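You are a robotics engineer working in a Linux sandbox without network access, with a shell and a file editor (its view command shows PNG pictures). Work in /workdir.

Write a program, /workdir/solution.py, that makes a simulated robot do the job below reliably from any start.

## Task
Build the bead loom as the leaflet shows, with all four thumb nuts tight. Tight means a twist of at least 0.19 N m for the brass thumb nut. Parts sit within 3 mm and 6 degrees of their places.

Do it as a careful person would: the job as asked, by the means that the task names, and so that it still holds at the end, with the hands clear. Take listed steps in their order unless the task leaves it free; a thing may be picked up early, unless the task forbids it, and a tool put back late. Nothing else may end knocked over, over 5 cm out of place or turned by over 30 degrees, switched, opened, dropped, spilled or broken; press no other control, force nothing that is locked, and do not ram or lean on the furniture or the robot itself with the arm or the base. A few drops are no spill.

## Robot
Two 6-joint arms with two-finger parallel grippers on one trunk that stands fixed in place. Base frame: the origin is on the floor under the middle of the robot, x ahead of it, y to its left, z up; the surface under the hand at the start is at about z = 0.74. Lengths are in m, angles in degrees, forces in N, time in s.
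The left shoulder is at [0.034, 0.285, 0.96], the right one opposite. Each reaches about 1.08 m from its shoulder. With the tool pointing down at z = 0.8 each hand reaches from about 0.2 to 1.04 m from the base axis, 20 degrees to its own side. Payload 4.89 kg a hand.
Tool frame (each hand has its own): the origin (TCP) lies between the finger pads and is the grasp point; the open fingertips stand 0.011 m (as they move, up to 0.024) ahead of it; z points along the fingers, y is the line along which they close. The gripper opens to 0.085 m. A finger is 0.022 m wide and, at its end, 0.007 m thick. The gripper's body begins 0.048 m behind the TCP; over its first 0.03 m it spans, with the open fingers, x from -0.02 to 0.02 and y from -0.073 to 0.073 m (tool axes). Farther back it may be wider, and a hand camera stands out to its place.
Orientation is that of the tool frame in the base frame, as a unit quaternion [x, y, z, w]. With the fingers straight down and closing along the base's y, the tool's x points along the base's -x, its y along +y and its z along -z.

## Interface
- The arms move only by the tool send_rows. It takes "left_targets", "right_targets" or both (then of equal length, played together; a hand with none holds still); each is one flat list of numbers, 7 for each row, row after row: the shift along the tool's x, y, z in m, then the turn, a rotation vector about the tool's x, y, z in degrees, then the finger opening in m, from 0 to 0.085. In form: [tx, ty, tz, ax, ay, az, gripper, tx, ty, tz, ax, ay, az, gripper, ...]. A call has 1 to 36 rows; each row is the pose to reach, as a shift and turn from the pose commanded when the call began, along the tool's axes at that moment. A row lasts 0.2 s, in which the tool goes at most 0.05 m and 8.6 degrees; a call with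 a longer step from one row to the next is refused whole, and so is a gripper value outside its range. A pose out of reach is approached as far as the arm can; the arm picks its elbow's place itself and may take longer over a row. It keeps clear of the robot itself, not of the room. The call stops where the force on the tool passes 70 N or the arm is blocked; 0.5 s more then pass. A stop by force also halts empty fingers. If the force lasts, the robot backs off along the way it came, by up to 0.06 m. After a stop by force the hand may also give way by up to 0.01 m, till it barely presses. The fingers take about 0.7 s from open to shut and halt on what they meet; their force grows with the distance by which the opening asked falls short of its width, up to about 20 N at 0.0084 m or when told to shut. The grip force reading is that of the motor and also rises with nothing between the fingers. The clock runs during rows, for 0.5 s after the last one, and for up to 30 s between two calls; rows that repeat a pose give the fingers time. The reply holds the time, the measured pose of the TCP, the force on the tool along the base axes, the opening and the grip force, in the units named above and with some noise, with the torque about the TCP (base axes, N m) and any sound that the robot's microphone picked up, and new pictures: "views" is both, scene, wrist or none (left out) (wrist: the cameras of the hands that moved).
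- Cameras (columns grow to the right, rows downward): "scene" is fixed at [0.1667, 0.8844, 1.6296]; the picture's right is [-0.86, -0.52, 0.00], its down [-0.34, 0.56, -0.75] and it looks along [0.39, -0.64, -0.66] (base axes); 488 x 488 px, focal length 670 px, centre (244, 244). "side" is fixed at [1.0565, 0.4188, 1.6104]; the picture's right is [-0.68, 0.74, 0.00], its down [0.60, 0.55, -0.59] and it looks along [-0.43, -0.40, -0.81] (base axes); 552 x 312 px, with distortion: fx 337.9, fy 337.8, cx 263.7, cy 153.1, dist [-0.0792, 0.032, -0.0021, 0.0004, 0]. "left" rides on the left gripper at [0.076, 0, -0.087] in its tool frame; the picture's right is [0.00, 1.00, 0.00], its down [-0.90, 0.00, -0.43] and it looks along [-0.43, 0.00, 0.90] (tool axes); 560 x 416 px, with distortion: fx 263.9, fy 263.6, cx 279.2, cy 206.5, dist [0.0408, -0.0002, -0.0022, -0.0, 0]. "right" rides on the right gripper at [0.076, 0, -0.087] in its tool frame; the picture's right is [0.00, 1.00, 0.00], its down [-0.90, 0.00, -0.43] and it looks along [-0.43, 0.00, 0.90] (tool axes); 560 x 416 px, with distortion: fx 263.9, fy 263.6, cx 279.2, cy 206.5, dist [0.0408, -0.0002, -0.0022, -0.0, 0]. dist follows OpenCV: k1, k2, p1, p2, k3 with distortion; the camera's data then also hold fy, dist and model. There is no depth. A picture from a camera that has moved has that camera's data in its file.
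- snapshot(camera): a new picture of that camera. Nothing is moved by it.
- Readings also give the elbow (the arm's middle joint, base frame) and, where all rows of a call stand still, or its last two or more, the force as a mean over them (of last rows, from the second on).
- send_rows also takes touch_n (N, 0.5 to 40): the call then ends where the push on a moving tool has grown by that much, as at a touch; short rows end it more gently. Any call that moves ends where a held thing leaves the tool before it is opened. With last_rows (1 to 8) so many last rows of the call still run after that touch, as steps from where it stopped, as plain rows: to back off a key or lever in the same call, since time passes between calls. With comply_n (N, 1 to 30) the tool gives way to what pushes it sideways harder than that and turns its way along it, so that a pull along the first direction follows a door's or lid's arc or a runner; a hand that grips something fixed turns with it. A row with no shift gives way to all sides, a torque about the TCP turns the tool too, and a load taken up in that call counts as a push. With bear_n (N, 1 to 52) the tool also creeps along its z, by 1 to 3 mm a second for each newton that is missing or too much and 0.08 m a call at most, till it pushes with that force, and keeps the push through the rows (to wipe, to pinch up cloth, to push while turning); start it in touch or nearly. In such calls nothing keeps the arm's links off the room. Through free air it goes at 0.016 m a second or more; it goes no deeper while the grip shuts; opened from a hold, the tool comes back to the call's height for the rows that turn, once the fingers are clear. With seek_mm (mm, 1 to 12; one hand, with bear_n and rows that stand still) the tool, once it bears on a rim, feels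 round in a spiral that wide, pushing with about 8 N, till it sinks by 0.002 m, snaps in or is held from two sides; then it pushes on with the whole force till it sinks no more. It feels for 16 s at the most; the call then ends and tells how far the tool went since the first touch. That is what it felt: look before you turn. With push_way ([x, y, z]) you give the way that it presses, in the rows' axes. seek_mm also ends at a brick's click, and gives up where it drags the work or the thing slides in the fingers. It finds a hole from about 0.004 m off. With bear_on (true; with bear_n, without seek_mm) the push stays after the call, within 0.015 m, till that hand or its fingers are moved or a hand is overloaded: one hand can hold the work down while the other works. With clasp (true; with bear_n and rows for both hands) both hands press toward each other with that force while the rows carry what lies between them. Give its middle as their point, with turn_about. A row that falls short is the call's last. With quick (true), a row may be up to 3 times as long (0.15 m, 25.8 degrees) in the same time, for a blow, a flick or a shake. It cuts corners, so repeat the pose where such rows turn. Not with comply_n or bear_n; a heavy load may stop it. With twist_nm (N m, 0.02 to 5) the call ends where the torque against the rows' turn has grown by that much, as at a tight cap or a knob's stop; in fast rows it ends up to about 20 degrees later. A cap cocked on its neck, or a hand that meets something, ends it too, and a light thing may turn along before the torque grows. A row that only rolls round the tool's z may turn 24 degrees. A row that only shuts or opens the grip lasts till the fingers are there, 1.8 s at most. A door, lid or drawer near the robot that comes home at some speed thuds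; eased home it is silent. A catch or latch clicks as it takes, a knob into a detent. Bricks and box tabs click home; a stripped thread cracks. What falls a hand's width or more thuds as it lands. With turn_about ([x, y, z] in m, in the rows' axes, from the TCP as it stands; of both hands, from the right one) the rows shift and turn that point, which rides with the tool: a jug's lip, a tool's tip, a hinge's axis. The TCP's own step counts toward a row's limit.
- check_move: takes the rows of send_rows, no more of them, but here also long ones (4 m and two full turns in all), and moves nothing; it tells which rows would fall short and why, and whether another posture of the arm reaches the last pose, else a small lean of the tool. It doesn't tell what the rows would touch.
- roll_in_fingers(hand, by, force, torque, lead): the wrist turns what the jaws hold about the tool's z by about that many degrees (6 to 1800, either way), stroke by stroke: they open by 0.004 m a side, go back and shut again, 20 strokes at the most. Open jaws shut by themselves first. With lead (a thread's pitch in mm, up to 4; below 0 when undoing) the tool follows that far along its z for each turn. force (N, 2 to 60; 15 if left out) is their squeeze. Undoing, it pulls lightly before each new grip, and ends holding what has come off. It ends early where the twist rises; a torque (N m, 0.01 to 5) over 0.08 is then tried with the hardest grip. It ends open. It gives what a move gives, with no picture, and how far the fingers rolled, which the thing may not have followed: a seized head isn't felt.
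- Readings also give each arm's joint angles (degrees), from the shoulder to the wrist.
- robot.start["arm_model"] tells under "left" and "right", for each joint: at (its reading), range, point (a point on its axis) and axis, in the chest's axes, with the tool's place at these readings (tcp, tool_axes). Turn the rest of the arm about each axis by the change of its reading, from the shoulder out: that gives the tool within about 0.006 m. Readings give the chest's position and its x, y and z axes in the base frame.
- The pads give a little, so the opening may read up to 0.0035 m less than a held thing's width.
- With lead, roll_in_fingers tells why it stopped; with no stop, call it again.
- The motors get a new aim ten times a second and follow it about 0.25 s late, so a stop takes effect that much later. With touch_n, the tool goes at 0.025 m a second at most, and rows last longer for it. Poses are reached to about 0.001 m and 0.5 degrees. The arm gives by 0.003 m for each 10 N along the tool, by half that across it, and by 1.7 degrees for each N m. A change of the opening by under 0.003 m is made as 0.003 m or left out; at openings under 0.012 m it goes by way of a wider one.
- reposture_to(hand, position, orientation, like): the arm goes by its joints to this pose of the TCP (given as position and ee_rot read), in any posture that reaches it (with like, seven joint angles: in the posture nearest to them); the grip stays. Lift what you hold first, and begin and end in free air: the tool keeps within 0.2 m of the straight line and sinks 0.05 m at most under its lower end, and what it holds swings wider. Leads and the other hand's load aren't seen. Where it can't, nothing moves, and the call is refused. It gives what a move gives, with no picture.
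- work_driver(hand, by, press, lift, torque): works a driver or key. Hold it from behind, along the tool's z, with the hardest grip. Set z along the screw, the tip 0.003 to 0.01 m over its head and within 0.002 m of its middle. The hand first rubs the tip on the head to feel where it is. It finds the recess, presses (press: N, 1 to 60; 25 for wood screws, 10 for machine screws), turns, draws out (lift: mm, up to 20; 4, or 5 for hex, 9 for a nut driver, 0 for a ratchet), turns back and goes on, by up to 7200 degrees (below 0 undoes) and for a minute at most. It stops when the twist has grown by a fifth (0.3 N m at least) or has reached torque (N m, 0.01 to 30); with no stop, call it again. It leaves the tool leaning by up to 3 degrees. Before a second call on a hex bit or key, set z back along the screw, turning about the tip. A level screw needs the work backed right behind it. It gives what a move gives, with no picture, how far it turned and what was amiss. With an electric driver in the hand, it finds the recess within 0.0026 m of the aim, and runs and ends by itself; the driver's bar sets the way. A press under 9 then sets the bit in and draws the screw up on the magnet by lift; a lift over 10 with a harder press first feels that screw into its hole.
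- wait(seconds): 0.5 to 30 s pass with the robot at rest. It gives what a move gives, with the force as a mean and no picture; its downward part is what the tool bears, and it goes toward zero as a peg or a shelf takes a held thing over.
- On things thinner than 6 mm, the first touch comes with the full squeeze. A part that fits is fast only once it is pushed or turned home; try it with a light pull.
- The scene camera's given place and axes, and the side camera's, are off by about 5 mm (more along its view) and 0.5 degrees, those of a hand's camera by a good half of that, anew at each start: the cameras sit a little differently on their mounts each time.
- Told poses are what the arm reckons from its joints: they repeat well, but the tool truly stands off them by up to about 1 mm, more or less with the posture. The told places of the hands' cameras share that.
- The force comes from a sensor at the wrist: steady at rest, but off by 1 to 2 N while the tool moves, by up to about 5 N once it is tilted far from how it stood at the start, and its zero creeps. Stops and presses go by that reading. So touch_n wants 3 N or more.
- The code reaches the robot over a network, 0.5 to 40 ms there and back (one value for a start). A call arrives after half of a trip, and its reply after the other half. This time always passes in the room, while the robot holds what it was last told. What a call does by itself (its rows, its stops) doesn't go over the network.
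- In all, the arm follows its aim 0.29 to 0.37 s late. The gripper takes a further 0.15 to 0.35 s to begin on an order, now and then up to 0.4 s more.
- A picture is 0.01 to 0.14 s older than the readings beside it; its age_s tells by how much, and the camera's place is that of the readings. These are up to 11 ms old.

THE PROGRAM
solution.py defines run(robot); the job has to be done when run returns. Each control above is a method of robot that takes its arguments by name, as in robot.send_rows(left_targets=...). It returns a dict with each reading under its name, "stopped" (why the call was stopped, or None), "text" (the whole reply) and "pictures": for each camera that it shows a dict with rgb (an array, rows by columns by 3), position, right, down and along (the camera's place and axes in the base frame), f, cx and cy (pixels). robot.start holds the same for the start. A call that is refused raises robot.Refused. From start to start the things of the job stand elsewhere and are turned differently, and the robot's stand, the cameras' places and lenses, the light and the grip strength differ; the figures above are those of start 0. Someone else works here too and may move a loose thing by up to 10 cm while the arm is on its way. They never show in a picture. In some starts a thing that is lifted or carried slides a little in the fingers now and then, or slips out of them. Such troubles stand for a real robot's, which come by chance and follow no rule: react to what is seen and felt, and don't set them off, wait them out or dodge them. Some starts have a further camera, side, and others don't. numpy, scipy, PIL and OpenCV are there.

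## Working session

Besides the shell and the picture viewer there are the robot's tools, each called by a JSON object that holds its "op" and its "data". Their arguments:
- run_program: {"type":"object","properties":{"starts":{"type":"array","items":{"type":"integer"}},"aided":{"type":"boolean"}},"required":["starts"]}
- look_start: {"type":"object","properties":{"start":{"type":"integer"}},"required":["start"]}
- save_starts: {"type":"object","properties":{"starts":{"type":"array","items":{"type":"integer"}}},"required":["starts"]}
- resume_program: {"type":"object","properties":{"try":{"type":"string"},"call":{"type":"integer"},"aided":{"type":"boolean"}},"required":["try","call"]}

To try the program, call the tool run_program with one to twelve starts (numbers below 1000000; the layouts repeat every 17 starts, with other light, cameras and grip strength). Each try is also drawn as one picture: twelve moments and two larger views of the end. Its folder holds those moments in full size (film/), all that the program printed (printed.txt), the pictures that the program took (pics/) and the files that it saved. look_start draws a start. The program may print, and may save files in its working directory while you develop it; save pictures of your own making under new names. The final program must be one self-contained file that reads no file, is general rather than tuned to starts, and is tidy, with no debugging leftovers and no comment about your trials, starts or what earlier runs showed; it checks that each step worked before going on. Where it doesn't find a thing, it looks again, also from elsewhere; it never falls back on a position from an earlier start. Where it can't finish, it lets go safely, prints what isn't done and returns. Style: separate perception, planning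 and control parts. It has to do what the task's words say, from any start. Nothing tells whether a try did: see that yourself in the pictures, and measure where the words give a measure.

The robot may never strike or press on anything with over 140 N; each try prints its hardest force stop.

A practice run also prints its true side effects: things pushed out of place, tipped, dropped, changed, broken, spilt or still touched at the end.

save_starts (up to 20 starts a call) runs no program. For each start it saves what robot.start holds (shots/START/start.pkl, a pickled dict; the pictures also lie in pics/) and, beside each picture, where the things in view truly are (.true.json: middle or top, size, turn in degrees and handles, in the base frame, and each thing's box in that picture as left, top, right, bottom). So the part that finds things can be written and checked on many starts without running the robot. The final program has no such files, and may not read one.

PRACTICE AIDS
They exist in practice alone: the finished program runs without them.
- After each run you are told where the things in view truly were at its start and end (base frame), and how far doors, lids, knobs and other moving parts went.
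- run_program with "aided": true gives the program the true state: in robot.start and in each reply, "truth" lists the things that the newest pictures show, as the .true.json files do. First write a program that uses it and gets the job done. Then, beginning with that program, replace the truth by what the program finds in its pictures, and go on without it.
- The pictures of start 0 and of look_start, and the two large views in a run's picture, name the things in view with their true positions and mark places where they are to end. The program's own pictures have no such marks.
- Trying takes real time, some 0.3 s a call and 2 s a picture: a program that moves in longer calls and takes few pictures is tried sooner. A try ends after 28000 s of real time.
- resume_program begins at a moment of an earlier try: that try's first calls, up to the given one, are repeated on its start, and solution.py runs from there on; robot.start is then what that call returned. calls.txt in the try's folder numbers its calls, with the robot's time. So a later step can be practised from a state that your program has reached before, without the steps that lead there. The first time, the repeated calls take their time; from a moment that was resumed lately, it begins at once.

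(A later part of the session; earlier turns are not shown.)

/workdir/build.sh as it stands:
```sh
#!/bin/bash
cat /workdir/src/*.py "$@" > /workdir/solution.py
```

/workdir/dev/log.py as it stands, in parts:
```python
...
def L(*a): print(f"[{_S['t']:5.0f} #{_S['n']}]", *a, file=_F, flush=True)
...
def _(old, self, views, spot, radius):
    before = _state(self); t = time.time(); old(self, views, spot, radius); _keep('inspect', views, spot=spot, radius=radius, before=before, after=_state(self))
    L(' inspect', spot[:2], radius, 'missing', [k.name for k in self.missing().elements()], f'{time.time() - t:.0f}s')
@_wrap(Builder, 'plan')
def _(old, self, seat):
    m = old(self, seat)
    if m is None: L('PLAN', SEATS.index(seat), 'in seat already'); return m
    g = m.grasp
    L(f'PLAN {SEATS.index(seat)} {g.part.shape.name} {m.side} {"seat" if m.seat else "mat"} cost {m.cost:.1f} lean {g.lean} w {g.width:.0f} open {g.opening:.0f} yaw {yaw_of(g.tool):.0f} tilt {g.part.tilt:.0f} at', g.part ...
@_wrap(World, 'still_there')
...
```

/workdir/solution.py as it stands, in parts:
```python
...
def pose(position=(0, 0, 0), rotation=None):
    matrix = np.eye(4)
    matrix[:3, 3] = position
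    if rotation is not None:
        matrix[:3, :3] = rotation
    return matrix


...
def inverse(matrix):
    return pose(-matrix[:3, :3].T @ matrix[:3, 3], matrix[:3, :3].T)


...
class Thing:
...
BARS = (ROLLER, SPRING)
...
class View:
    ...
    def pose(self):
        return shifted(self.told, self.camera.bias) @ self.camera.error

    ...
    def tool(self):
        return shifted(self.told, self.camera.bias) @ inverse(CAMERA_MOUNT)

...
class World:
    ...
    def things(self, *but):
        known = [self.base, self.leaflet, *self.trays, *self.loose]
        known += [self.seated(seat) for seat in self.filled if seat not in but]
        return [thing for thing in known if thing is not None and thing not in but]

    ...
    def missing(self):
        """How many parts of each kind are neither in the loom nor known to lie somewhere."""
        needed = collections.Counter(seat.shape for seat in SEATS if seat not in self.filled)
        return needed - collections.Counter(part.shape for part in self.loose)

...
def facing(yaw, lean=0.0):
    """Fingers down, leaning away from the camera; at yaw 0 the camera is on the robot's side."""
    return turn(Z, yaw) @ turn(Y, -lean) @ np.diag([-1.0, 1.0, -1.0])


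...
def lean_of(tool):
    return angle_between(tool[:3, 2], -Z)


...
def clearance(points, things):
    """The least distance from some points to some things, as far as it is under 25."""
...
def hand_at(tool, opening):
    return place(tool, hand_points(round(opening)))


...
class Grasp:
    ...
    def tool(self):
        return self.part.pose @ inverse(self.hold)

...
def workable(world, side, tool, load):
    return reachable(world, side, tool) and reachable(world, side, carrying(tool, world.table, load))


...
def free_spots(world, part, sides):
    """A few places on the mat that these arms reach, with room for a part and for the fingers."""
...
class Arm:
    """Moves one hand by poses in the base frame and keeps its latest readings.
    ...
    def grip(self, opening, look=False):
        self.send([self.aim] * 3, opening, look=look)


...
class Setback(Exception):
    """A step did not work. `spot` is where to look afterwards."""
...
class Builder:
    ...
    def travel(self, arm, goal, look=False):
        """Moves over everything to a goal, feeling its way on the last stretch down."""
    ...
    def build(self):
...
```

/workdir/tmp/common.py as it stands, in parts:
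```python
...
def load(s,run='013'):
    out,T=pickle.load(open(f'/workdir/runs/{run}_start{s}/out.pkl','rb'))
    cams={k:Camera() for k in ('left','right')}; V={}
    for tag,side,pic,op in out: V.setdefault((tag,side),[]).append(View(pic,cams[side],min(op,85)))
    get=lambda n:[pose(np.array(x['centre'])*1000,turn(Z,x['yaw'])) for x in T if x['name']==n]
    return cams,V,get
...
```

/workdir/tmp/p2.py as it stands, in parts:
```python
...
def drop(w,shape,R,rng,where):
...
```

```bash
cd /workdir && cat > dev/drop.py <<'E'

# ---- development: injected drops
DROP_P, DROP_MAX, TUMBLE_P, DROP_SEED = 0.3, 6, 0.5, 1
def _setup(b):
    rng = np.random.default_rng(int(abs(b.robot.start['right_position'][1]) * 1e4) + int(np.asarray(b.robot.start['pictures']['left']['rgb']).sum() % 1000) + DROP_SEED)
    D = dict(at=None, n=0)
    class Proxy:
        def __init__(self, arm): self.arm = arm
        def send_rows(self, **k):
            arm = self.arm; key = arm.side + '_targets'
            if arm.load is not None and D['at'] is not None and arm.asked_opening == 0:
                D['at'] -= 1
                if D['at'] < 0:
                    D['at'] = None; rows = np.array(k[key]).reshape(-1, 7); i = int(rng.integers(len(rows)))
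                    rows = np.vstack([rows, [rows[-1]] * 4])[:min(36, i + 4)]; rows[-4:-1, 6] = min(85, arm.grasp.width + 12) / 1000
                    rows = np.vstack([rows[-34:] if 0 else rows[:34], [rows[:34][-1]] * 2]); rows[-2:, 6] = 0
                    k[key] = rows.ravel().tolist(); L(f'DROP {arm.load.shape.name} row {i} of {len(rows)}')
            return b.robot.send_rows(**k)
    for arm in b.arms.values(): arm.robot = Proxy(arm)
    old = Builder.pick
    def pick(self, arm, grasp):
        D['at'] = None; old(self, arm, grasp)
        if D['n'] < DROP_MAX and grasp.part.tilt < 45 and rng.random() < DROP_P:
            D['n'] += 1
            if rng.random() < TUMBLE_P and grasp.part.shape not in BARS:
                ends = [pose(spot + h * Z, facing(yaw, -60)) for spot in free_spots(self.world, grasp.part, [arm.side]) for yaw in (-120, -90, 90, 120) for h in (rng.uniform(55, 100),)]
                ends = [e for e in ends if workable(self.world, arm.side, e, arm.load) and clearance(hand_at(e, 85), self.world.things()) > 10]
                if ends:
                    e = ends[rng.integers(len(ends))]; self.travel(arm, e); L('TUMBLE', grasp.part.shape.name, e[:3, 3])
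                    arm.grip(85); arm.load = None; raise Setback('tumbled', arm.tool[:3, 3])
            D['at'] = int(rng.choice([0, 0, 0, 0, 1, 2, 3]))
    Builder.pick = pick
E
python3 - <<'E'
def sub(f,a,b):
    s=open(f).read(); assert s.count(a)==1,(f,a,s.count(a)); open(f,'w').write(s.replace(a,b))
sub('/workdir/dev/log.py',"""L(' inspect', spot[:2], radius, 'missing', [k.name for k in self.missing().elements()], f'{time.time() - t:.0f}s')""","""L(' inspect', spot[:2], radius, 'missing', [k.name for k in self.missing().elements()], f'{time.time() - t:.0f}s', *[f'| {p.shape.name} {p.position} tilt {p.tilt:.0f}' for p in self.loose if p.tilt > 25 and np.linalg.norm((p.position - spot)[:2]) < radius])""")
sub('/workdir/dev/log.py',"""tilt {g.part.tilt:.0f} at'""","""tilt {g.part.tilt:.0f}->{Thing(g.part.shape, m.target).tilt:.0f} endlean {lean_of(m.target @ inverse(g.hold)):.0f} at'""")
E
./build.sh dev/log.py dev/drop.py && python3 -c "
import ast;ast.parse(open('/workdir/solution.py').read())" && python3 -m pyflakes solution.py 2>/dev/null | head; mkdir -p old/src_017 && cp src/*.py old/src_017/
```

```text
(no output)
```

{"op": "run_program", "data": {"starts": [1,2,3,4,6,7,8,9,10,11,14,15], "aided": true}}

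```text
start 1: the program ran to its end; ended at 2105 s after 878 calls; force stops 0; side effects: none; picture: runs/017_start1/film.png
truly, at the start (base frame, m): loom base middle [0.55, -0.068, 0.783], turned -98.0 degrees; loom cheek middle [0.467, 0.169, 0.769], turned -88.0 degrees; axle keeper middle [0.464, 0.263, 0.753], turned -88.0 degrees; loom cheek middle [0.525, 0.17, 0.769], turned -88.0 degrees; axle keeper middle [0.522, 0.264, 0.753], turned -88.0 degrees; loom cheek middle [0.583, 0.172, 0.769], turned -88.0 degrees; axle keeper middle [0.58, 0.266, 0.753], turned -88.0 degrees; loom cheek middle [0.641, 0.174, 0.769], turned -88.0 degrees; axle keeper middle [0.638, 0.268, 0.753], turned -88.0 degrees; warp roller middle [0.648, -0.279, 0.758], turned 95.0 degrees; spring bar middle [0.606, -0.335, 0.757], turned -100.0 degrees; warp roller middle [0.61, -0.386, 0.762], turned -90.0 degrees; spring bar middle [0.66, -0.472, 0.759], turned 178.0 degrees; bead dish middle [0.494, -0.425, 0.755], turned 0.0 degrees; brass thumb nut middle [0.511, -0.494, 0.747], turned -150.0 degrees; brass thumb nut middle [0.611, -0.446, 0.753], turned 117.0 degrees
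truly, at the end (base frame, m): loom base middle [0.549, -0.069, 0.783], turned -99.0 degrees; loom cheek middle [0.526, 0.041, 0.782], turned -98.0 degrees; axle keeper middle [0.495, -0.167, 0.807], turned -99.0 degrees; loom cheek middle [0.604, 0.029, 0.782], turned -99.0 degrees; axle keeper middle [0.573, -0.178, 0.807], turned -99.0 degrees; loom cheek middle [0.573, -0.179, 0.782], turned -99.0 degrees; axle keeper middle [0.526, 0.041, 0.807], turned -99.0 degrees; loom cheek middle [0.494, -0.167, 0.782], turned -99.0 degrees; axle keeper middle [0.605, 0.029, 0.807], turned -98.0 degrees; warp roller middle [0.568, 0.054, 0.796], turned 82.0 degrees; spring bar middle [0.562, 0.016, 0.796], turned -99.0 degrees; warp roller middle [0.531, -0.191, 0.796], turned -98.0 degrees; spring bar middle [0.536, -0.154, 0.796], turned 81.0 degrees; bead dish middle [0.549, -0.068, 0.768], turned 81.0 degrees; brass thumb nut middle [0.494, -0.166, 0.822], turned 62.0 degrees; brass thumb nut middle [0.573, -0.178, 0.822], turned 23.0 degrees
Trying again: tumbled.
Trying again: the cheek slipped.
Trying again: the cheek slipped.
Trying again: the dish has moved.
Trying again: the roller slipped.
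Trying again: tumbled.
Trying again: tumbled.

start 2: the program ran to its end; ended at 1747 s after 716 calls; force stops 0; side effects: none; picture: runs/017_start2/film.png
truly, at the start (base frame, m): loom base middle [0.728, -0.069, 0.783], turned -92.0 degrees; loom cheek middle [0.667, 0.21, 0.769], turned -92.0 degrees; axle keeper middle [0.669, 0.304, 0.753], turned -92.0 degrees; loom cheek middle [0.725, 0.208, 0.769], turned -92.0 degrees; axle keeper middle [0.727, 0.302, 0.753], turned -92.0 degrees; loom cheek middle [0.783, 0.207, 0.769], turned -92.0 degrees; axle keeper middle [0.785, 0.301, 0.753], turned -92.0 degrees; loom cheek middle [0.841, 0.205, 0.769], turned -92.0 degrees; axle keeper middle [0.843, 0.299, 0.753], turned -92.0 degrees; warp roller middle [0.79, -0.291, 0.758], turned 90.0 degrees; spring bar middle [0.76, -0.346, 0.762], turned -101.0 degrees; warp roller middle [0.641, -0.537, 0.751], turned -106.0 degrees; spring bar middle [0.74, -0.487, 0.757], turned -7.0 degrees; bead dish middle [0.644, -0.394, 0.755], turned -20.0 degrees; brass thumb nut middle [0.63, -0.282, 0.753], turned 79.0 degrees; brass thumb nut middle [0.744, -0.395, 0.753], turned 146.0 degrees
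truly, at the end (base frame, m): loom base middle [0.727, -0.069, 0.783], turned -92.0 degrees; loom cheek middle [0.763, -0.176, 0.782], turned -92.0 degrees; axle keeper middle [0.684, -0.172, 0.807], turned -93.0 degrees; loom cheek middle [0.683, -0.172, 0.782], turned -92.0 degrees; axle keeper middle [0.772, 0.034, 0.807], turned -92.0 degrees; loom cheek middle [0.772, 0.034, 0.782], turned -92.0 degrees; axle keeper middle [0.762, -0.176, 0.807], turned -92.0 degrees; loom cheek middle [0.692, 0.038, 0.782], turned -93.0 degrees; axle keeper middle [0.692, 0.037, 0.807], turned -93.0 degrees; warp roller middle [0.723, -0.193, 0.796], turned 88.0 degrees; spring bar middle [0.724, -0.155, 0.796], turned -92.0 degrees; warp roller middle [0.732, 0.055, 0.796], turned -93.0 degrees; spring bar middle [0.731, 0.016, 0.796], turned -93.0 degrees; bead dish middle [0.727, -0.068, 0.768], turned 87.0 degrees; brass thumb nut middle [0.692, 0.038, 0.822], turned 157.0 degrees; brass thumb nut middle [0.772, 0.034, 0.822], turned -90.0 degrees
Trying again: the cheek slipped.
Trying again: the keeper has moved.
Trying again: the keeper slipped.
Trying again: tumbled.

start 3: the program ran to its end; ended at 2206 s after 840 calls; force stops 0; side effects: none; picture: runs/017_start3/film.png
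truly, at the start (base frame, m): loom base middle [0.763, -0.137, 0.783], turned -88.0 degrees; loom cheek middle [0.64, 0.135, 0.769], turned -83.0 degrees; axle keeper middle [0.629, 0.229, 0.753], turned -83.0 degrees; loom cheek middle [0.698, 0.142, 0.769], turned -83.0 degrees; axle keeper middle [0.687, 0.236, 0.753], turned -83.0 degrees; loom cheek middle [0.756, 0.149, 0.769], turned -83.0 degrees; axle keeper middle [0.744, 0.243, 0.753], turned -83.0 degrees; loom cheek middle [0.813, 0.156, 0.769], turned -83.0 degrees; axle keeper middle [0.802, 0.25, 0.753], turned -83.0 degrees; warp roller middle [0.765, -0.341, 0.762], turned -91.0 degrees; spring bar middle [0.764, -0.385, 0.762], turned -91.0 degrees; warp roller middle [0.764, -0.429, 0.762], turned -91.0 degrees; spring bar middle [0.738, -0.482, 0.753], turned 118.0 degrees; bead dish middle [0.647, -0.467, 0.755], turned -1.0 degrees; brass thumb nut middle [0.61, -0.54, 0.747], turned 30.0 degrees; brass thumb nut middle [0.624, -0.391, 0.753], turned 89.0 degrees
truly, at the end (base frame, m): loom base middle [0.763, -0.136, 0.783], turned -88.0 degrees; loom cheek middle [0.799, -0.03, 0.782], turned -88.0 degrees; axle keeper middle [0.807, -0.24, 0.807], turned -88.0 degrees; loom cheek middle [0.807, -0.24, 0.782], turned -88.0 degrees; axle keeper middle [0.72, -0.033, 0.807], turned -88.0 degrees; loom cheek middle [0.726, -0.242, 0.782], turned -89.0 degrees; axle keeper middle [0.727, -0.243, 0.807], turned -88.0 degrees; loom cheek middle [0.72, -0.033, 0.782], turned 92.0 degrees; axle keeper middle [0.8, -0.03, 0.807], turned -88.0 degrees; warp roller middle [0.768, -0.26, 0.796], turned -88.0 degrees; spring bar middle [0.767, -0.223, 0.796], turned -88.0 degrees; warp roller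 middle [0.759, -0.012, 0.796], turned -88.0 degrees; spring bar middle [0.76, -0.051, 0.796], turned 92.0 degrees; bead dish middle [0.763, -0.137, 0.768], turned 92.0 degrees; brass thumb nut middle [0.72, -0.033, 0.822], turned 100.0 degrees; brass thumb nut middle [0.8, -0.03, 0.822], turned -142.0 degrees
Trying again: the cheek slipped.
Trying again: tumbled.
Trying again: tumbled.
Trying again: tumbled.
Trying again: the cheek has moved.
Trying again: the dish slipped.
Trying again: tumbled.

start 4: the program ran to its end; ended at 2226 s after 966 calls; force stops 0; side effects: none; picture: runs/017_start4/film.png
truly, at the start (base frame, m): loom base middle [0.798, 0.003, 0.783], turned -95.0 degrees; loom cheek middle [0.69, 0.241, 0.769], turned -90.0 degrees; axle keeper middle [0.691, 0.335, 0.753], turned -90.0 degrees; loom cheek middle [0.748, 0.241, 0.769], turned -90.0 degrees; axle keeper middle [0.749, 0.335, 0.753], turned -90.0 degrees; loom cheek middle [0.806, 0.241, 0.769], turned -90.0 degrees; axle keeper middle [0.807, 0.335, 0.753], turned -90.0 degrees; loom cheek middle [0.864, 0.241, 0.769], turned -90.0 degrees; axle keeper middle [0.865, 0.335, 0.753], turned -90.0 degrees; warp roller middle [0.827, -0.244, 0.762], turned -90.0 degrees; spring bar middle [0.827, -0.288, 0.762], turned -90.0 degrees; warp roller middle [0.827, -0.332, 0.762], turned -90.0 degrees; spring bar middle [0.81, -0.398, 0.757], turned 19.0 degrees; bead dish middle [0.711, -0.371, 0.755], turned 0.0 degrees; brass thumb nut middle [0.682, -0.479, 0.747], turned -157.0 degrees; brass thumb nut middle [0.687, -0.296, 0.753], turned 90.0 degrees
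truly, at the end (base frame, m): loom base middle [0.799, 0.003, 0.783], turned -95.0 degrees; loom cheek middle [0.768, 0.111, 0.782], turned -95.0 degrees; axle keeper middle [0.691, 0.335, 0.753], turned -90.0 degrees; loom cheek middle [0.75, -0.098, 0.782], turned -94.0 degrees; axle keeper middle [0.749, 0.335, 0.753], turned -90.0 degrees; loom cheek middle [0.847, 0.104, 0.782], turned -95.0 degrees; axle keeper middle [0.807, 0.335, 0.753], turned -90.0 degrees; loom cheek middle [0.83, -0.105, 0.782], turned -95.0 degrees; axle keeper middle [0.865, 0.335, 0.753], turned -90.0 degrees; warp roller middle [0.79, -0.121, 0.796], turned -95.0 degrees; spring bar middle [0.793, -0.083, 0.796], turned -95.0 degrees; warp roller middle [0.776, -0.162, 0.751], turned -84.0 degrees; spring bar middle [0.806, 0.088, 0.796], turned -95.0 degrees; bead dish middle [0.798, 0.003, 0.768], turned 85.0 degrees; brass thumb nut middle [0.682, -0.479, 0.747], turned -157.0 degrees; brass thumb nut middle [0.687, -0.296, 0.753], turned 90.0 degrees
Trying again: the spring bar slipped.
Trying again: the roller slipped.
Trying again: the roller does not go into its place.
Trying again: the roller slipped.
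Trying again: the roller slipped.
Trying again: the roller slipped.
Trying again: the roller slipped.
Trying again: the roller does not go into its place.
Trying again: the roller does not go into its place.
Trying again: the roller does not go into its place.
Trying again: the roller does not go into its place.
Trying again: the roller does not go into its place.
Trying again: the roller does not go into its place.
Trying again: the roller does not go into its place.
Trying again: the roller does not go into its place.
Trying again: the roller does not go into its place.
Trying again: the roller does not go into its place.

start 6: the program ran to its end; ended at 1950 s after 761 calls; force stops 0; side effects: none; picture: runs/017_start6/film.png
truly, at the start (base frame, m): loom base middle [0.652, -0.059, 0.783], turned -97.0 degrees; loom cheek middle [0.543, 0.179, 0.769], turned -89.0 degrees; axle keeper middle [0.542, 0.273, 0.753], turned -89.0 degrees; loom cheek middle [0.601, 0.179, 0.769], turned -89.0 degrees; axle keeper middle [0.6, 0.273, 0.753], turned -89.0 degrees; loom cheek middle [0.659, 0.18, 0.769], turned -89.0 degrees; axle keeper middle [0.658, 0.274, 0.753], turned -89.0 degrees; loom cheek middle [0.717, 0.18, 0.769], turned -89.0 degrees; axle keeper middle [0.716, 0.274, 0.753], turned -89.0 degrees; warp roller middle [0.743, -0.272, 0.763], turned 81.0 degrees; spring bar middle [0.693, -0.342, 0.762], turned -90.0 degrees; warp roller middle [0.704, -0.495, 0.758], turned 16.0 degrees; spring bar middle [0.664, -0.468, 0.759], turned 175.0 degrees; bead dish middle [0.577, -0.425, 0.755], turned 0.0 degrees; brass thumb nut middle [0.579, -0.49, 0.747], turned 162.0 degrees; brass thumb nut middle [0.557, -0.368, 0.753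], turned -169.0 degrees
truly, at the end (base frame, m): loom base middle [0.651, -0.059, 0.783], turned -98.0 degrees; loom cheek middle [0.625, 0.05, 0.782], turned -98.0 degrees; axle keeper middle [0.705, 0.039, 0.807], turned -98.0 degrees; loom cheek middle [0.598, -0.158, 0.782], turned -98.0 degrees; axle keeper middle [0.598, -0.157, 0.807], turned -97.0 degrees; loom cheek middle [0.677, -0.169, 0.782], turned -98.0 degrees; axle keeper middle [0.677, -0.168, 0.807], turned -98.0 degrees; loom cheek middle [0.705, 0.04, 0.782], turned -98.0 degrees; axle keeper middle [0.626, 0.05, 0.807], turned 82.0 degrees; warp roller middle [0.667, 0.064, 0.796], turned 82.0 degrees; spring bar middle [0.641, -0.145, 0.796], turned -98.0 degrees; warp roller middle [0.636, -0.182, 0.796], turned 82.0 degrees; spring bar middle [0.662, 0.026, 0.796], turned 82.0 degrees; bead dish middle [0.651, -0.059, 0.768], turned -98.0 degrees; brass thumb nut middle [0.625, 0.05, 0.822], turned -161.0 degrees; brass thumb nut middle [0.598, -0.158, 0.822], turned -47.0 degrees
Trying again: tumbled.
Trying again: the spring bar slipped.
Trying again: the keeper slipped.
Trying again: tumbled.
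Trying again: the nut slipped.

start 7: the program ran to its end; ended at 5120 s after 1575 calls; force stops 0; side effects: none; picture: runs/017_start7/film.png
truly, at the start (base frame, m): loom base middle [0.757, -0.059, 0.783], turned -79.0 degrees; loom cheek middle [0.637, 0.197, 0.769], turned -92.0 degrees; axle keeper middle [0.64, 0.29, 0.753], turned -92.0 degrees; loom cheek middle [0.695, 0.195, 0.769], turned -92.0 degrees; axle keeper middle [0.698, 0.289, 0.753], turned -92.0 degrees; loom cheek middle [0.753, 0.193, 0.769], turned -92.0 degrees; axle keeper middle [0.756, 0.287, 0.753], turned -92.0 degrees; loom cheek middle [0.811, 0.191, 0.769], turned -92.0 degrees; axle keeper middle [0.814, 0.285, 0.753], turned -92.0 degrees; warp roller middle [0.771, -0.294, 0.759], turned 126.0 degrees; spring bar middle [0.753, -0.345, 0.762], turned -92.0 degrees; warp roller middle [0.751, -0.389, 0.762], turned -92.0 degrees; spring bar middle [0.787, -0.51, 0.747], turned 108.0 degrees; bead dish middle [0.634, -0.424, 0.755], turned -2.0 degrees; brass thumb nut middle [0.615, -0.303, 0.753], turned 88.0 degrees; brass thumb nut middle [0.625, -0.485, 0.748], turned -151.0 degrees
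truly, at the end (base frame, m): loom base middle [0.757, -0.06, 0.783], turned -79.0 degrees; loom cheek middle [0.697, 0.035, 0.782], turned -79.0 degrees; axle keeper middle [0.698, 0.035, 0.807], turned -79.0 degrees; loom cheek middle [0.817, -0.155, 0.782], turned -79.0 degrees; axle keeper middle [0.738, -0.171, 0.807], turned -79.0 degrees; loom cheek middle [0.776, 0.05, 0.782], turned -79.0 degrees; axle keeper middle [0.776, 0.05, 0.807], turned -79.0 degrees; loom cheek middle [0.738, -0.171, 0.782], turned -79.0 degrees; axle keeper middle [0.817, -0.156, 0.812], turned 127.0 degrees; warp roller middle [0.733, 0.061, 0.796], turned 101.0 degrees; spring bar middle [0.774, -0.144, 0.796], turned -79.0 degrees; warp roller middle [0.78, -0.182, 0.796], turned -79.0 degrees; spring bar middle [0.741, 0.025, 0.796], turned 101.0 degrees; bead dish middle [0.757, -0.06, 0.768], turned -79.0 degrees; brass thumb nut middle [0.817, -0.156, 0.822], turned -158.0 degrees; brass thumb nut middle [0.625, -0.485, 0.748], turned -151.0 degrees
Trying again: the cheek slipped.
Trying again: the cheek slipped.
Trying again: tumbled.
Trying again: the keeper slipped.
Trying again: tumbled.
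Trying again: the nut slipped.
Trying again: the nut has moved.
Trying again: the nut is not home.
Trying again: the nut has moved.
Trying again: a keeper has left its place.
Trying again: no keeper is to be seen.
Trying again: no keeper is to be seen.
Trying again: no keeper is to be seen.
Trying again: no keeper is to be seen.
Trying again: no keeper is to be seen.
Trying again: there is no keeper to take where one was seen.
Trying again: there is no keeper to take where one was seen.
Trying again: there is no keeper to take where one was seen.
Trying again: no keeper is to be seen.
Trying again: no keeper is to be seen.
Trying again: there is no keeper to take where one was seen.
Trying again: there is no keeper to take where one was seen.
Trying again: no keeper is to be seen.
Trying again: no keeper is to be seen.

start 8: the program ran to its end; ended at 2244 s after 969 calls; force stops 0; side effects: none; picture: runs/017_start8/film.png
truly, at the start (base frame, m): loom base middle [0.768, -0.115, 0.783], turned -73.0 degrees; loom cheek middle [0.617, 0.153, 0.769], turned -96.0 degrees; axle keeper middle [0.628, 0.246, 0.753], turned -96.0 degrees; loom cheek middle [0.675, 0.147, 0.769], turned -96.0 degrees; axle keeper middle [0.685, 0.24, 0.753], turned -96.0 degrees; loom cheek middle [0.732, 0.14, 0.769], turned -96.0 degrees; axle keeper middle [0.743, 0.234, 0.753], turned -96.0 degrees; loom cheek middle [0.79, 0.134, 0.769], turned -96.0 degrees; axle keeper middle [0.8, 0.227, 0.753], turned -96.0 degrees; warp roller middle [0.754, -0.334, 0.762], turned -85.0 degrees; spring bar middle [0.758, -0.378, 0.762], turned -85.0 degrees; warp roller middle [0.762, -0.422, 0.762], turned -85.0 degrees; spring bar middle [0.766, -0.466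, 0.762], turned -85.0 degrees; bead dish middle [0.628, -0.463, 0.755], turned 102.0 degrees; brass thumb nut middle [0.616, -0.354, 0.753], turned 95.0 degrees; brass thumb nut middle [0.62, -0.398, 0.753], turned 95.0 degrees
truly, at the end (base frame, m): loom base middle [0.768, -0.115, 0.783], turned -73.0 degrees; loom cheek middle [0.761, -0.228, 0.782], turned -73.0 degrees; axle keeper middle [0.628, 0.246, 0.753], turned -96.0 degrees; loom cheek middle [0.837, -0.205, 0.782], turned -73.0 degrees; axle keeper middle [0.685, 0.24, 0.753], turned -96.0 degrees; loom cheek middle [0.7, -0.026, 0.782], turned 107.0 degrees; axle keeper middle [0.743, 0.234, 0.753], turned -96.0 degrees; loom cheek middle [0.777, -0.003, 0.782], turned -73.0 degrees; axle keeper middle [0.8, 0.227, 0.753], turned -96.0 degrees; warp roller middle [0.806, -0.235, 0.796], turned -73.0 degrees; spring bar middle [0.795, -0.198, 0.796], turned -74.0 degrees; warp roller middle [0.84, -0.271, 0.751], turned 90.0 degrees; spring bar middle [0.744, -0.033, 0.796], turned -73.0 degrees; bead dish middle [0.769, -0.115, 0.768], turned 107.0 degrees; brass thumb nut middle [0.616, -0.354, 0.753], turned 95.0 degrees; brass thumb nut middle [0.62, -0.398, 0.753], turned 95.0 degrees
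Trying again: tumbled.
Trying again: the roller slipped.
Trying again: the roller does not go into its place.
Trying again: the roller does not go into its place.
Trying again: the roller does not go into its place.
Trying again: the roller does not go into its place.
Trying again: the roller slipped.
Trying again: the roller does not go into its place.
Trying again: the roller does not go into its place.
Trying again: the roller does not go into its place.
Trying again: the roller does not go into its place.
Trying again: the roller slipped.
Trying again: the roller slipped.
Trying again: the roller does not go into its place.
Trying again: the roller slipped.
Trying again: the roller does not go into its place.
Trying again: the roller does not go into its place.

start 9: the program ran to its end; ended at 2281 s after 942 calls; force stops 0; side effects: none; picture: runs/017_start9/film.png
truly, at the start (base frame, m): loom base middle [0.541, -0.058, 0.783], turned -71.0 degrees; loom cheek middle [0.457, 0.197, 0.769], turned -89.0 degrees; axle keeper middle [0.456, 0.291, 0.753], turned -89.0 degrees; loom cheek middle [0.515, 0.198, 0.769], turned -89.0 degrees; axle keeper middle [0.514, 0.292, 0.753], turned -89.0 degrees; loom cheek middle [0.573, 0.198, 0.769], turned -89.0 degrees; axle keeper middle [0.572, 0.292, 0.753], turned -89.0 degrees; loom cheek middle [0.631, 0.199, 0.769], turned -89.0 degrees; axle keeper middle [0.63, 0.293, 0.753], turned -89.0 degrees; warp roller middle [0.61, -0.298, 0.762], turned -90.0 degrees; spring bar middle [0.61, -0.342, 0.762], turned -90.0 degrees; warp roller middle [0.61, -0.386, 0.762], turned -90.0 degrees; spring bar middle [0.61, -0.508, 0.747], turned 61.0 degrees; bead dish middle [0.506,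 -0.421, 0.755], turned -4.0 degrees; brass thumb nut middle [0.47, -0.305, 0.753], turned 90.0 degrees; brass thumb nut middle [0.47, -0.35, 0.753], turned 90.0 degrees
truly, at the end (base frame, m): loom base middle [0.542, -0.06, 0.783], turned -71.0 degrees; loom cheek middle [0.546, 0.053, 0.782], turned -71.0 degrees; axle keeper middle [0.471, 0.027, 0.807], turned -71.0 degrees; loom cheek middle [0.537, -0.172, 0.782], turned -72.0 degrees; axle keeper middle [0.538, -0.172, 0.807], turned -72.0 degrees; loom cheek middle [0.613, -0.147, 0.782], turned -71.0 degrees; axle keeper middle [0.546, 0.053, 0.807], turned -71.0 degrees; loom cheek middle [0.47, 0.027, 0.782], turned -71.0 degrees; axle keeper middle [0.613, -0.147, 0.807], turned -71.0 degrees; warp roller middle [0.582, -0.178, 0.796], turned -71.0 degrees; spring bar middle [0.515, 0.022, 0.796], turned 109.0 degrees; warp roller middle [0.502, 0.058, 0.796], turned -71.0 degrees; spring bar middle [0.57, -0.141, 0.796], turned 109.0 degrees; bead dish middle [0.542, -0.059, 0.768], turned 108.0 degrees; brass thumb nut middle [0.613, -0.147, 0.822], turned -152.0 degrees; brass thumb nut middle [0.537, -0.172, 0.822], turned -142.0 degrees
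Trying again: tumbled.
Trying again: the cheek has moved.
Trying again: the cheek slipped.
Trying again: the right hand did not arrive.
Trying again: tumbled.
Trying again: the dish slipped.
Trying again: the spring bar slipped.
Trying again: the nut slipped.

start 10: the program ran to its end; ended at 1942 s after 813 calls; force stops 0; side effects: none; picture: runs/017_start10/film.png
truly, at the start (base frame, m): loom base middle [0.556, 0.024, 0.783], turned -84.0 degrees; loom cheek middle [0.421, 0.282, 0.769], turned -92.0 degrees; axle keeper middle [0.425, 0.375, 0.753], turned -92.0 degrees; loom cheek middle [0.479, 0.279, 0.769], turned -92.0 degrees; axle keeper middle [0.483, 0.373, 0.753], turned -92.0 degrees; loom cheek middle [0.537, 0.277, 0.769], turned -92.0 degrees; axle keeper middle [0.541, 0.371, 0.753], turned -92.0 degrees; loom cheek middle [0.595, 0.275, 0.769], turned -92.0 degrees; axle keeper middle [0.599, 0.369, 0.753], turned -92.0 degrees; warp roller middle [0.608, -0.201, 0.762], turned -94.0 degrees; spring bar middle [0.605, -0.245, 0.762], turned -94.0 degrees; warp roller middle [0.601, -0.289, 0.762], turned -94.0 degrees; spring bar middle [0.592, -0.409, 0.747], turned 55.0 degrees; bead dish middle [0.483, -0.319, 0.755], turned -4.0 degrees; brass thumb nut middle [0.5, -0.185, 0.753], turned -114.0 degrees; brass thumb nut middle [0.462, -0.259, 0.753], turned -4.0 degrees
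truly, at the end (base frame, m): loom base middle [0.556, 0.023, 0.783], turned -84.0 degrees; loom cheek middle [0.506, 0.124, 0.782], turned -85.0 degrees; axle keeper middle [0.585, 0.132, 0.807], turned -84.0 degrees; loom cheek middle [0.586, 0.132, 0.782], turned -84.0 degrees; axle keeper middle [0.527, -0.085, 0.807], turned -84.0 degrees; loom cheek middle [0.526, -0.085, 0.782], turned -84.0 degrees; axle keeper middle [0.606, -0.077, 0.807], turned -85.0 degrees; loom cheek middle [0.607, -0.077, 0.782], turned -84.0 degrees; axle keeper middle [0.506, 0.124, 0.807], turned -84.0 degrees; warp roller middle [0.568, -0.1, 0.796], turned -84.0 degrees; spring bar middle [0.564, -0.062, 0.796], turned -85.0 degrees; warp roller middle [0.543, 0.147, 0.796], turned -84.0 degrees; spring bar middle [0.548, 0.11, 0.796], turned 96.0 degrees; bead dish middle [0.556, 0.023, 0.768], turned -84.0 degrees; brass thumb nut middle [0.606, -0.077, 0.822], turned -51.0 degrees; brass thumb nut middle [0.527, -0.085, 0.822], turned 118.0 degrees
Trying again: the cheek slipped.
Trying again: tumbled.
Trying again: tumbled.

start 11: the program ran to its end; ended at 2545 s after 934 calls; force stops 0; side effects: none; picture: runs/017_start11/film.png
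truly, at the start (base frame, m): loom base middle [0.668, -0.016, 0.783], turned -97.0 degrees; loom cheek middle [0.524, 0.244, 0.769], turned -92.0 degrees; axle keeper middle [0.527, 0.338, 0.753], turned -92.0 degrees; loom cheek middle [0.582, 0.243, 0.769], turned -92.0 degrees; axle keeper middle [0.585, 0.336, 0.753], turned -92.0 degrees; loom cheek middle [0.64, 0.241, 0.769], turned -92.0 degrees; axle keeper middle [0.643, 0.334, 0.753], turned -92.0 degrees; loom cheek middle [0.698, 0.239, 0.769], turned -92.0 degrees; axle keeper middle [0.701, 0.333, 0.753], turned -92.0 degrees; warp roller middle [0.71, -0.248, 0.762], turned -90.0 degrees; spring bar middle [0.71, -0.292, 0.762], turned -90.0 degrees; warp roller middle [0.758, -0.359, 0.76], turned 90.0 degrees; spring bar middle [0.698, -0.454, 0.75], turned -58.0 degrees; bead dish middle [0.594, -0.375, 0.755], turned 0.0 degrees; brass thumb nut middle [0.57, -0.255, 0.753], turned 90.0 degrees; brass thumb nut middle [0.57, -0.3, 0.753], turned 90.0 degrees
truly, at the end (base frame, m): loom base middle [0.668, -0.016, 0.783], turned -97.0 degrees; loom cheek middle [0.641, 0.093, 0.782], turned 83.0 degrees; axle keeper middle [0.641, 0.093, 0.807], turned -97.0 degrees; loom cheek middle [0.721, 0.083, 0.782], turned -98.0 degrees; axle keeper middle [0.721, 0.083, 0.807], turned -97.0 degrees; loom cheek middle [0.615, -0.115, 0.782], turned -97.0 degrees; axle keeper middle [0.615, -0.115, 0.807], turned -97.0 degrees; loom cheek middle [0.694, -0.125, 0.782], turned -98.0 degrees; axle keeper middle [0.693, -0.125, 0.807], turned -97.0 degrees; warp roller middle [0.683, 0.106, 0.796], turned -97.0 degrees; spring bar middle [0.657, -0.101, 0.796], turned -97.0 degrees; warp roller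 middle [0.652, -0.138, 0.796], turned 83.0 degrees; spring bar middle [0.679, 0.068, 0.796], turned -97.0 degrees; bead dish middle [0.668, -0.016, 0.768], turned 83.0 degrees; brass thumb nut middle [0.615, -0.115, 0.822], turned -163.0 degrees; brass thumb nut middle [0.642, 0.093, 0.822], turned -141.0 degrees
Trying again: tumbled.
Trying again: the roller slipped.
Trying again: the fingers did not close on the roller.
Trying again: the fingers did not close on the roller.
Trying again: the fingers did not close on the roller.
Trying again: the fingers did not close on the roller.
Trying again: the fingers did not close on the roller.
Trying again: the fingers did not close on the roller.
Trying again: the fingers did not close on the roller.
Trying again: the fingers did not close on the roller.
Trying again: the fingers did not close on the roller.
Trying again: the nut slipped.
Trying again: the nut slipped.

start 14: the program did not end by itself; ended at 1571 s after 643 calls; force stops 0; side effects: none; picture: runs/017_start14/film.png
truly, at the start (base frame, m): loom base middle [0.57, -0.079, 0.783], turned -94.0 degrees; loom cheek middle [0.442, 0.177, 0.769], turned -95.0 degrees; axle keeper middle [0.451, 0.271, 0.753], turned -95.0 degrees; loom cheek middle [0.5, 0.172, 0.769], turned -95.0 degrees; axle keeper middle [0.508, 0.265, 0.753], turned -95.0 degrees; loom cheek middle [0.558, 0.166, 0.769], turned -95.0 degrees; axle keeper middle [0.566, 0.26, 0.753], turned -95.0 degrees; loom cheek middle [0.615, 0.161, 0.769], turned -95.0 degrees; axle keeper middle [0.624, 0.255, 0.753], turned -95.0 degrees; warp roller middle [0.61, -0.298, 0.762], turned -90.0 degrees; spring bar middle [0.61, -0.342, 0.762], turned -90.0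 degrees; warp roller middle [0.61, -0.386, 0.762], turned -90.0 degrees; spring bar middle [0.587, -0.487, 0.756], turned 12.0 degrees; bead dish middle [0.494, -0.425, 0.755], turned 0.0 degrees; brass thumb nut middle [0.463, -0.278, 0.754], turned 24.0 degrees; brass thumb nut middle [0.464, -0.49, 0.747], turned 73.0 degrees
truly, at the end (base frame, m): loom base middle [0.568, -0.078, 0.783], turned -93.0 degrees; loom cheek middle [0.533, 0.029, 0.782], turned -93.0 degrees; axle keeper middle [0.451, 0.271, 0.753], turned -95.0 degrees; loom cheek middle [0.613, 0.025, 0.782], turned -93.0 degrees; axle keeper middle [0.508, 0.265, 0.753], turned -95.0 degrees; loom cheek middle [0.523, -0.181, 0.782], turned -93.0 degrees; axle keeper middle [0.566, 0.26, 0.753], turned -95.0 degrees; loom cheek middle [0.603, -0.185, 0.782], turned -93.0 degrees; axle keeper middle [0.603, -0.185, 0.807], turned -93.0 degrees; warp roller middle [0.562, -0.202, 0.796], turned -93.0 degrees; spring bar middle [0.564, -0.164, 0.796], turned -93.0 degrees; warp roller middle [0.574, 0.046, 0.796], turned -93.0 degrees; spring bar middle [0.572, 0.008, 0.796], turned 87.0 degrees; bead dish middle [0.567, -0.077, 0.768], turned 87.0 degrees; brass thumb nut middle [0.463, -0.278, 0.754], turned 24.0 degrees; brass thumb nut middle [0.464, -0.49, 0.747], turned 73.0 degrees
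Trying again: the cheek slipped.
Trying again: the cheek does not go into its place.
Trying again: the cheek does not go into its place.
Trying again: the cheek does not go into its place.
Trying again: the cheek does not go into its place.
Trying again: the cheek does not go into its place.
Trying again: tumbled.
Trying again: tumbled.
Trying again: the cheek slipped.
Trying again: the keeper slipped.

start 15: the program ran to its end; ended at 1763 s after 700 calls; force stops 0; side effects: none; picture: runs/017_start15/film.png
truly, at the start (base frame, m): loom base middle [0.661, -0.086, 0.783], turned -86.0 degrees; loom cheek middle [0.527, 0.175, 0.769], turned -95.0 degrees; axle keeper middle [0.535, 0.269, 0.753], turned -95.0 degrees; loom cheek middle [0.585, 0.17, 0.769], turned -95.0 degrees; axle keeper middle [0.593, 0.264, 0.753], turned -95.0 degrees; loom cheek middle [0.643, 0.165, 0.769], turned -95.0 degrees; axle keeper middle [0.651, 0.259, 0.753], turned -95.0 degrees; loom cheek middle [0.701, 0.16, 0.769], turned -95.0 degrees; axle keeper middle [0.709, 0.254, 0.753], turned -95.0 degrees; warp roller middle [0.71, -0.298, 0.762], turned -90.0 degrees; spring bar middle [0.71, -0.342, 0.762], turned -90.0 degrees; warp roller middle [0.71, -0.386, 0.762], turned -90.0 degrees; spring bar middle [0.71, -0.43, 0.762], turned -90.0 degrees; bead dish middle [0.594, -0.425, 0.755], turned 0.0 degrees; brass thumb nut middle [0.57, -0.305, 0.753], turned 90.0 degrees; brass thumb nut middle [0.57, -0.35, 0.753], turned 90.0 degrees
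truly, at the end (base frame, m): loom base middle [0.662, -0.086, 0.783], turned -86.0 degrees; loom cheek middle [0.615, 0.016, 0.782], turned -86.0 degrees; axle keeper middle [0.616, 0.016, 0.807], turned -86.0 degrees; loom cheek middle [0.695, 0.021, 0.782], turned -87.0 degrees; axle keeper middle [0.695, 0.021, 0.807], turned -87.0 degrees; loom cheek middle [0.628, -0.194, 0.782], turned -86.0 degrees; axle keeper middle [0.628, -0.194, 0.807], turned -86.0 degrees; loom cheek middle [0.708, -0.188, 0.782], turned -86.0 degrees; axle keeper middle [0.708, -0.189, 0.807], turned -86.0 degrees; warp roller middle [0.669, -0.21, 0.796], turned -86.0 degrees; spring bar middle [0.667, -0.172, 0.796], turned -86.0 degrees; warp roller middle [0.654, 0.037, 0.796], turned -86.0 degrees; spring bar middle [0.656, 0.0, 0.796], turned -86.0 degrees; bead dish middle [0.661, -0.086, 0.768], turned -86.0 degrees; brass thumb nut middle [0.708, -0.188, 0.822], turned -167.0 degrees; brass thumb nut middle [0.628, -0.193, 0.822], turned -142.0 degrees
Trying again: the spring bar slipped.
Trying again: the roller slipped.
Trying again: the roller slipped.
```

```bash
cd /workdir; tail -22 runs/017_start14/log.txt | cut -c1-200; grep -v "   \. " runs/017_start4/log.txt | awk '/PLAN 8/{c++} c>=1' | cut -c1-190 | head -50
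```

```text
[ 1442 #599]    . [-124.2   -0.3   56.1] yaw -2.5 F [0.6 0.4 1. ] Tz 0.01 w 21.6  the force on the tool changed by as much as was a
[ 1442 #599]  inserted 0.1 in 4 calls
[ 1458 #606]  SEATED 7 True 0.76 [0.7 0.3 0.3] truth-est [-0.5  0.9  0.5] yaw -93.0 tilt 0
[ 1468 #609]  inspect [ 610.9 -387.1] 120 missing [] 4s
[ 1468 #609] PLAN 8 roller right seat cost 0.6 lean 0 w 22 open 30 yaw 0 tilt 0->0 endlean 0 at [ 610.9 -387.2  761.5] truth-est [-0.9  1.2  0.5] yaw -90.0 tilt 0
[ 1481 #612]  hover True [0.1 0.  0. ] 0.71
[ 1486 #614]  held  [-0.2 -0.1  0.1] pitch 0.5 0.56->0.61 w 21.6 truth-est [-1.   0.8  0.4] yaw -90.0 tilt 0
[ 1491 #616]    . [123.5   0.2 114.8] yaw -2.5 F [ 1.  -0.3  0.6] Tz 0.01 w 21.6 
[ 1493 #617]    . [123.2   0.3  89.7] yaw -2.6 F [1.2 0.5 0.4] Tz 0.02 w 21.6 
[ 1493 #617]  held  [-0.1 -0.   0.2] pitch -0.1 0.59->0.61 w 21.6 truth-est [-1.6  1.1  0.9] yaw -93.0 tilt 0
[ 1494 #618]    . [124.    0.1  81.2] yaw -2.5 F [ 0.5 -0.5  0. ] Tz 0.01 w 21.6 
[ 1498 #619]    . [124.1  -0.6  56.4] yaw -2.6 F [ 0.6 -0.4  1.3] Tz 0.0 w 21.6  the force on the tool changed by as much as was a
[ 1498 #619]  inserted 0.4 in 4 calls
[ 1515 #626]  SEATED 8 True 0.74 [0.2 0.4 0.4] truth-est [-0.4  1.   0.5] yaw -93.0 tilt 0
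[ 1531 #630]  inspect [625.3 254.5] 120 missing [] 1s
[ 1531 #630] PLAN 9 keeper left seat cost 1.0 lean 0 w 64 open 78 yaw -5 tilt 0->0 endlean 0 at [624.9 254.2 753. ] truth-est [-0.9  0.8  0. ] yaw -95.0 tilt 0
[ 1540 #633]  hover True [0.1 0.  0.1] 0.92
[ 1546 #635]  held  [ 0.1 -0.  -0.3] pitch 0.8 0.64->0.67 w 64.1 truth-est [-0.9  0.9 -0. ] yaw -95.0 tilt 0
[ 1551 #637]    . [-103.8  -39.9  113.3] yaw -3.0 F [-0.4 -0.2  1.2] Tz 0.02 w 64.1 
[ 1551 #637] DROP keeper row 2 of 8
[ 1555 #638]    . [-104.7  -40.4  103.1] yaw -2.6 F [-0.2  0.   1.6] Tz 0.03 w 0.0 
[ 1555 #638] SETBACK the keeper slipped [ 604.  -185.5  861.3]
```

```bash
cd /workdir && ls runs/017_start14; tail -5 runs/017_start14/printed.txt; tail -4 runs/017_start14/calls.txt | cut -c1-200; grep -h END runs/017_start*/log.txt; grep -v "   \. " runs/017_start4/log.txt | grep -A45 -m1 "DROP roller" | cut -c1-190
```

```text
calls.txt
film
film.png
log.txt
pics
printed.txt
solution.py
Trying again: the cheek does not go into its place.
Trying again: tumbled.
Trying again: tumbled.
Trying again: the cheek slipped.
Trying again: the keeper slipped.
640 1559.7 s send_rows
641 1563.3 s send_rows
642 1567.0 s send_rows
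643 1570.6 s send_rows
[ 2105 #878] END 17 real 2780s cpu 161s
[ 1942 #813] END 17 real 2667s cpu 113s
[ 2545 #934] END 17 real 3257s cpu 420s
[ 1763 #700] END 17 real 2391s cpu 140s
[ 1747 #716] END 17 real 2336s cpu 115s
[ 2206 #840] END 17 real 2679s cpu 185s
[ 2226 #966] END 7 real 2713s cpu 273s
[ 1950 #761] END 17 real 2572s cpu 150s
[ 5120 #1575] END 14 real 5941s cpu 660s
[ 2244 #969] END 7 real 2717s cpu 247s
[ 2280 #942] END 17 real 2853s cpu 153s
[  622 #200] DROP roller row 6 of 12
[  626 #201] SETBACK the roller slipped [ 788.3 -120.7  845.8]
[  643 #208]  inspect [ 788.3 -120.7] 210 missing ['roller'] 9s
[  660 #211]  inspect [ 827.4 -331.9] 120 missing ['roller'] 7s
[  660 #211] PLAN 7 roller right seat cost 0.6 lean 0 w 22 open 30 yaw 0 tilt 0->0 endlean 0 at [ 827.3 -331.9  761. ] truth-est [-0.3 -0.1  1. ] yaw -90.0 tilt 0
[  674 #214]  hover True [ 0.1 -0.1  0. ] 0.80
[  679 #216]  held  [-0.2 -0.   0.2] pitch 0.2 0.61->0.65 w 21.6 truth-est [-0.5  0.1  1. ] yaw -90.0 tilt 0
[  685 #219]  held  [-0.1  0.   0.2] pitch -0.0 0.68->0.70 w 21.6 truth-est [-0.4 -0.1  1.2] yaw -95.0 tilt 0
[  689 #222]  held  [-0.1  0.   0.2] pitch -0.1 0.66->0.67 w 21.6 truth-est [-0.6 -0.1  1.3] yaw -94.0 tilt 1
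[  693 #225]  held  [-0.1  0.   0.2] pitch -0.0 0.69->0.70 w 21.6 truth-est [-1.2 -0.3  0.7] yaw -95.0 tilt 1
[  693 #225]  track True 1 [ 0.1 -0.6  0. ] 0.03 0.84
[  696 #228]  held  [-0.   0.   0.1] pitch -0.0 0.70->0.70 w 21.6 truth-est [-0.3  0.2  1.5] yaw -95.0 tilt 1
[  700 #231]  held  [-0.1  0.   0.2] pitch -0.0 0.69->0.70 w 21.6 truth-est [-0.9  0.2  0.8] yaw -95.0 tilt 1
[  704 #234]  held  [-0.   0.   0.1] pitch -0.0 0.67->0.67 w 21.6 truth-est [-1.1 -0.   0.5] yaw -95.0 tilt 1
[  708 #237]  held  [-0.1  0.   0.1] pitch -0.0 0.66->0.67 w 21.6 truth-est [-0.5  0.   1.1] yaw -95.0 tilt 1
[  708 #237]  track True 1 [-0.6 -0.1  0. ] 0.11 0.80
[  711 #240]  held  [-0.1  0.   0.2] pitch -0.1 0.65->0.65 w 21.6 truth-est [-0.9  0.   1.3] yaw -94.0 tilt 1
[  715 #243]  held  [-0.1  0.   0.2] pitch -0.0 0.69->0.70 w 21.6 truth-est [-0.4 -0.4  1.1] yaw -95.0 tilt 0
[  719 #246]  held  [-0.1  0.   0.2] pitch -0.1 0.67->0.69 w 21.6 truth-est [-1.  -0.2  1.6] yaw -95.0 tilt 0
[  723 #249]  held  [-0.1  0.   0.2] pitch 0.0 0.69->0.70 w 21.6 truth-est [-0.7  0.   1.3] yaw -95.0 tilt 0
[  727 #252]  held  [-0.1  0.   0.2] pitch 0.0 0.66->0.67 w 21.6 truth-est [-0.3  0.   0.5] yaw -95.0 tilt 0
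[  730 #255]  held  [-0.1  0.   0.2] pitch 0.0 0.66->0.66 w 21.6 truth-est [-1.1 -0.4  0.8] yaw -95.0 tilt 0
[  734 #258] SETBACK the roller does not go into its place None
[  740 #260]  held  [-0.1 -0.   0.2] pitch -0.1 0.70->0.70 w 21.6 truth-est [-0.5 -0.8  1.3] yaw -90.0 tilt 1
[  744 #261]  stop [-121.7  164.7   11.3] yaw 0.5 F [ 0.3 -1.3  0.9] Tz 0.02 w 21.6  the force on the tool changed by as much as was a
[  760 #268]  inspect [ 625. -105.] 120 missing ['roller'] 3s
[  760 #268] PLAN 7 roller right seat cost 0.6 lean 0 w 22 open 30 yaw 0 tilt 0->0 endlean 0 at [ 624.6 -103.2  750. ] truth-est [-0.6  0.2  1. ] yaw -90.0 tilt 11
[  773 #271]  hover True [0.  0.1 0. ] 0.78
[  778 #273]  held  [-0.2 -0.   0.2] pitch 0.0 0.67->0.69 w 21.6 truth-est [-0.7 -0.7  0.9] yaw -90.0 tilt 12
[  779 #274] DROP roller row 6 of 12
[  783 #275] SETBACK the roller slipped [ 788.2 -120.2  872.2]
[  799 #281]  inspect [ 788.2 -120.2] 210 missing ['roller'] 10s
[  816 #284]  inspect [ 789.6 -107.3] 120 missing ['roller'] 6s
[  816 #284] PLAN 7 roller right seat cost 0.6 lean 0 w 22 open 30 yaw -5 tilt 0->0 endlean 0 at [ 790.1 -107.3  812.1] truth-est [-1.1  0.3  0.9] yaw 86.0 tilt 98
[  826 #287]  hover True [-0. -0. -0.] 0.76
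[  830 #289]  held  [-0.1  0.  -0.8] pitch 0.4 0.56->0.67 w 21.6 truth-est [-1.  -0.1  1.9] yaw -95.0 tilt 80
[  832 #290] DROP roller row 0 of 6
[  835 #291] SETBACK the roller slipped [ 788.5 -120.3  872.2]
[  850 #297]  inspect [ 788.5 -120.3] 210 missing ['roller'] 14s
[  866 #300]  inspect [ 790.1 -107.4] 120 missing ['roller'] 2s
[  866 #300] PLAN 7 roller right seat cost 0.6 lean 0 w 22 open 30 yaw -5 tilt 0->0 endlean 0 at [ 790.5 -107.2  811.8] truth-est [-0.5  0.2  0.2] yaw 86.0 tilt 93
[  875 #303]  hover True [ 0. -0.  0.] 0.78
[  880 #305]  held  [-0.2  0.  -0.9] pitch 0.9 0.56->0.67 w 21.6 truth-est [-0.5 -0.3  2.2] yaw -93.0 tilt 78
[  882 #306] DROP roller row 0 of 6
[  884 #307] SETBACK the roller slipped [ 788.7 -120.2  873. ]
[  936 #326]  inspect [ 776.8 -315.8] 210 missing ['roller', 'roller'] 9s
```

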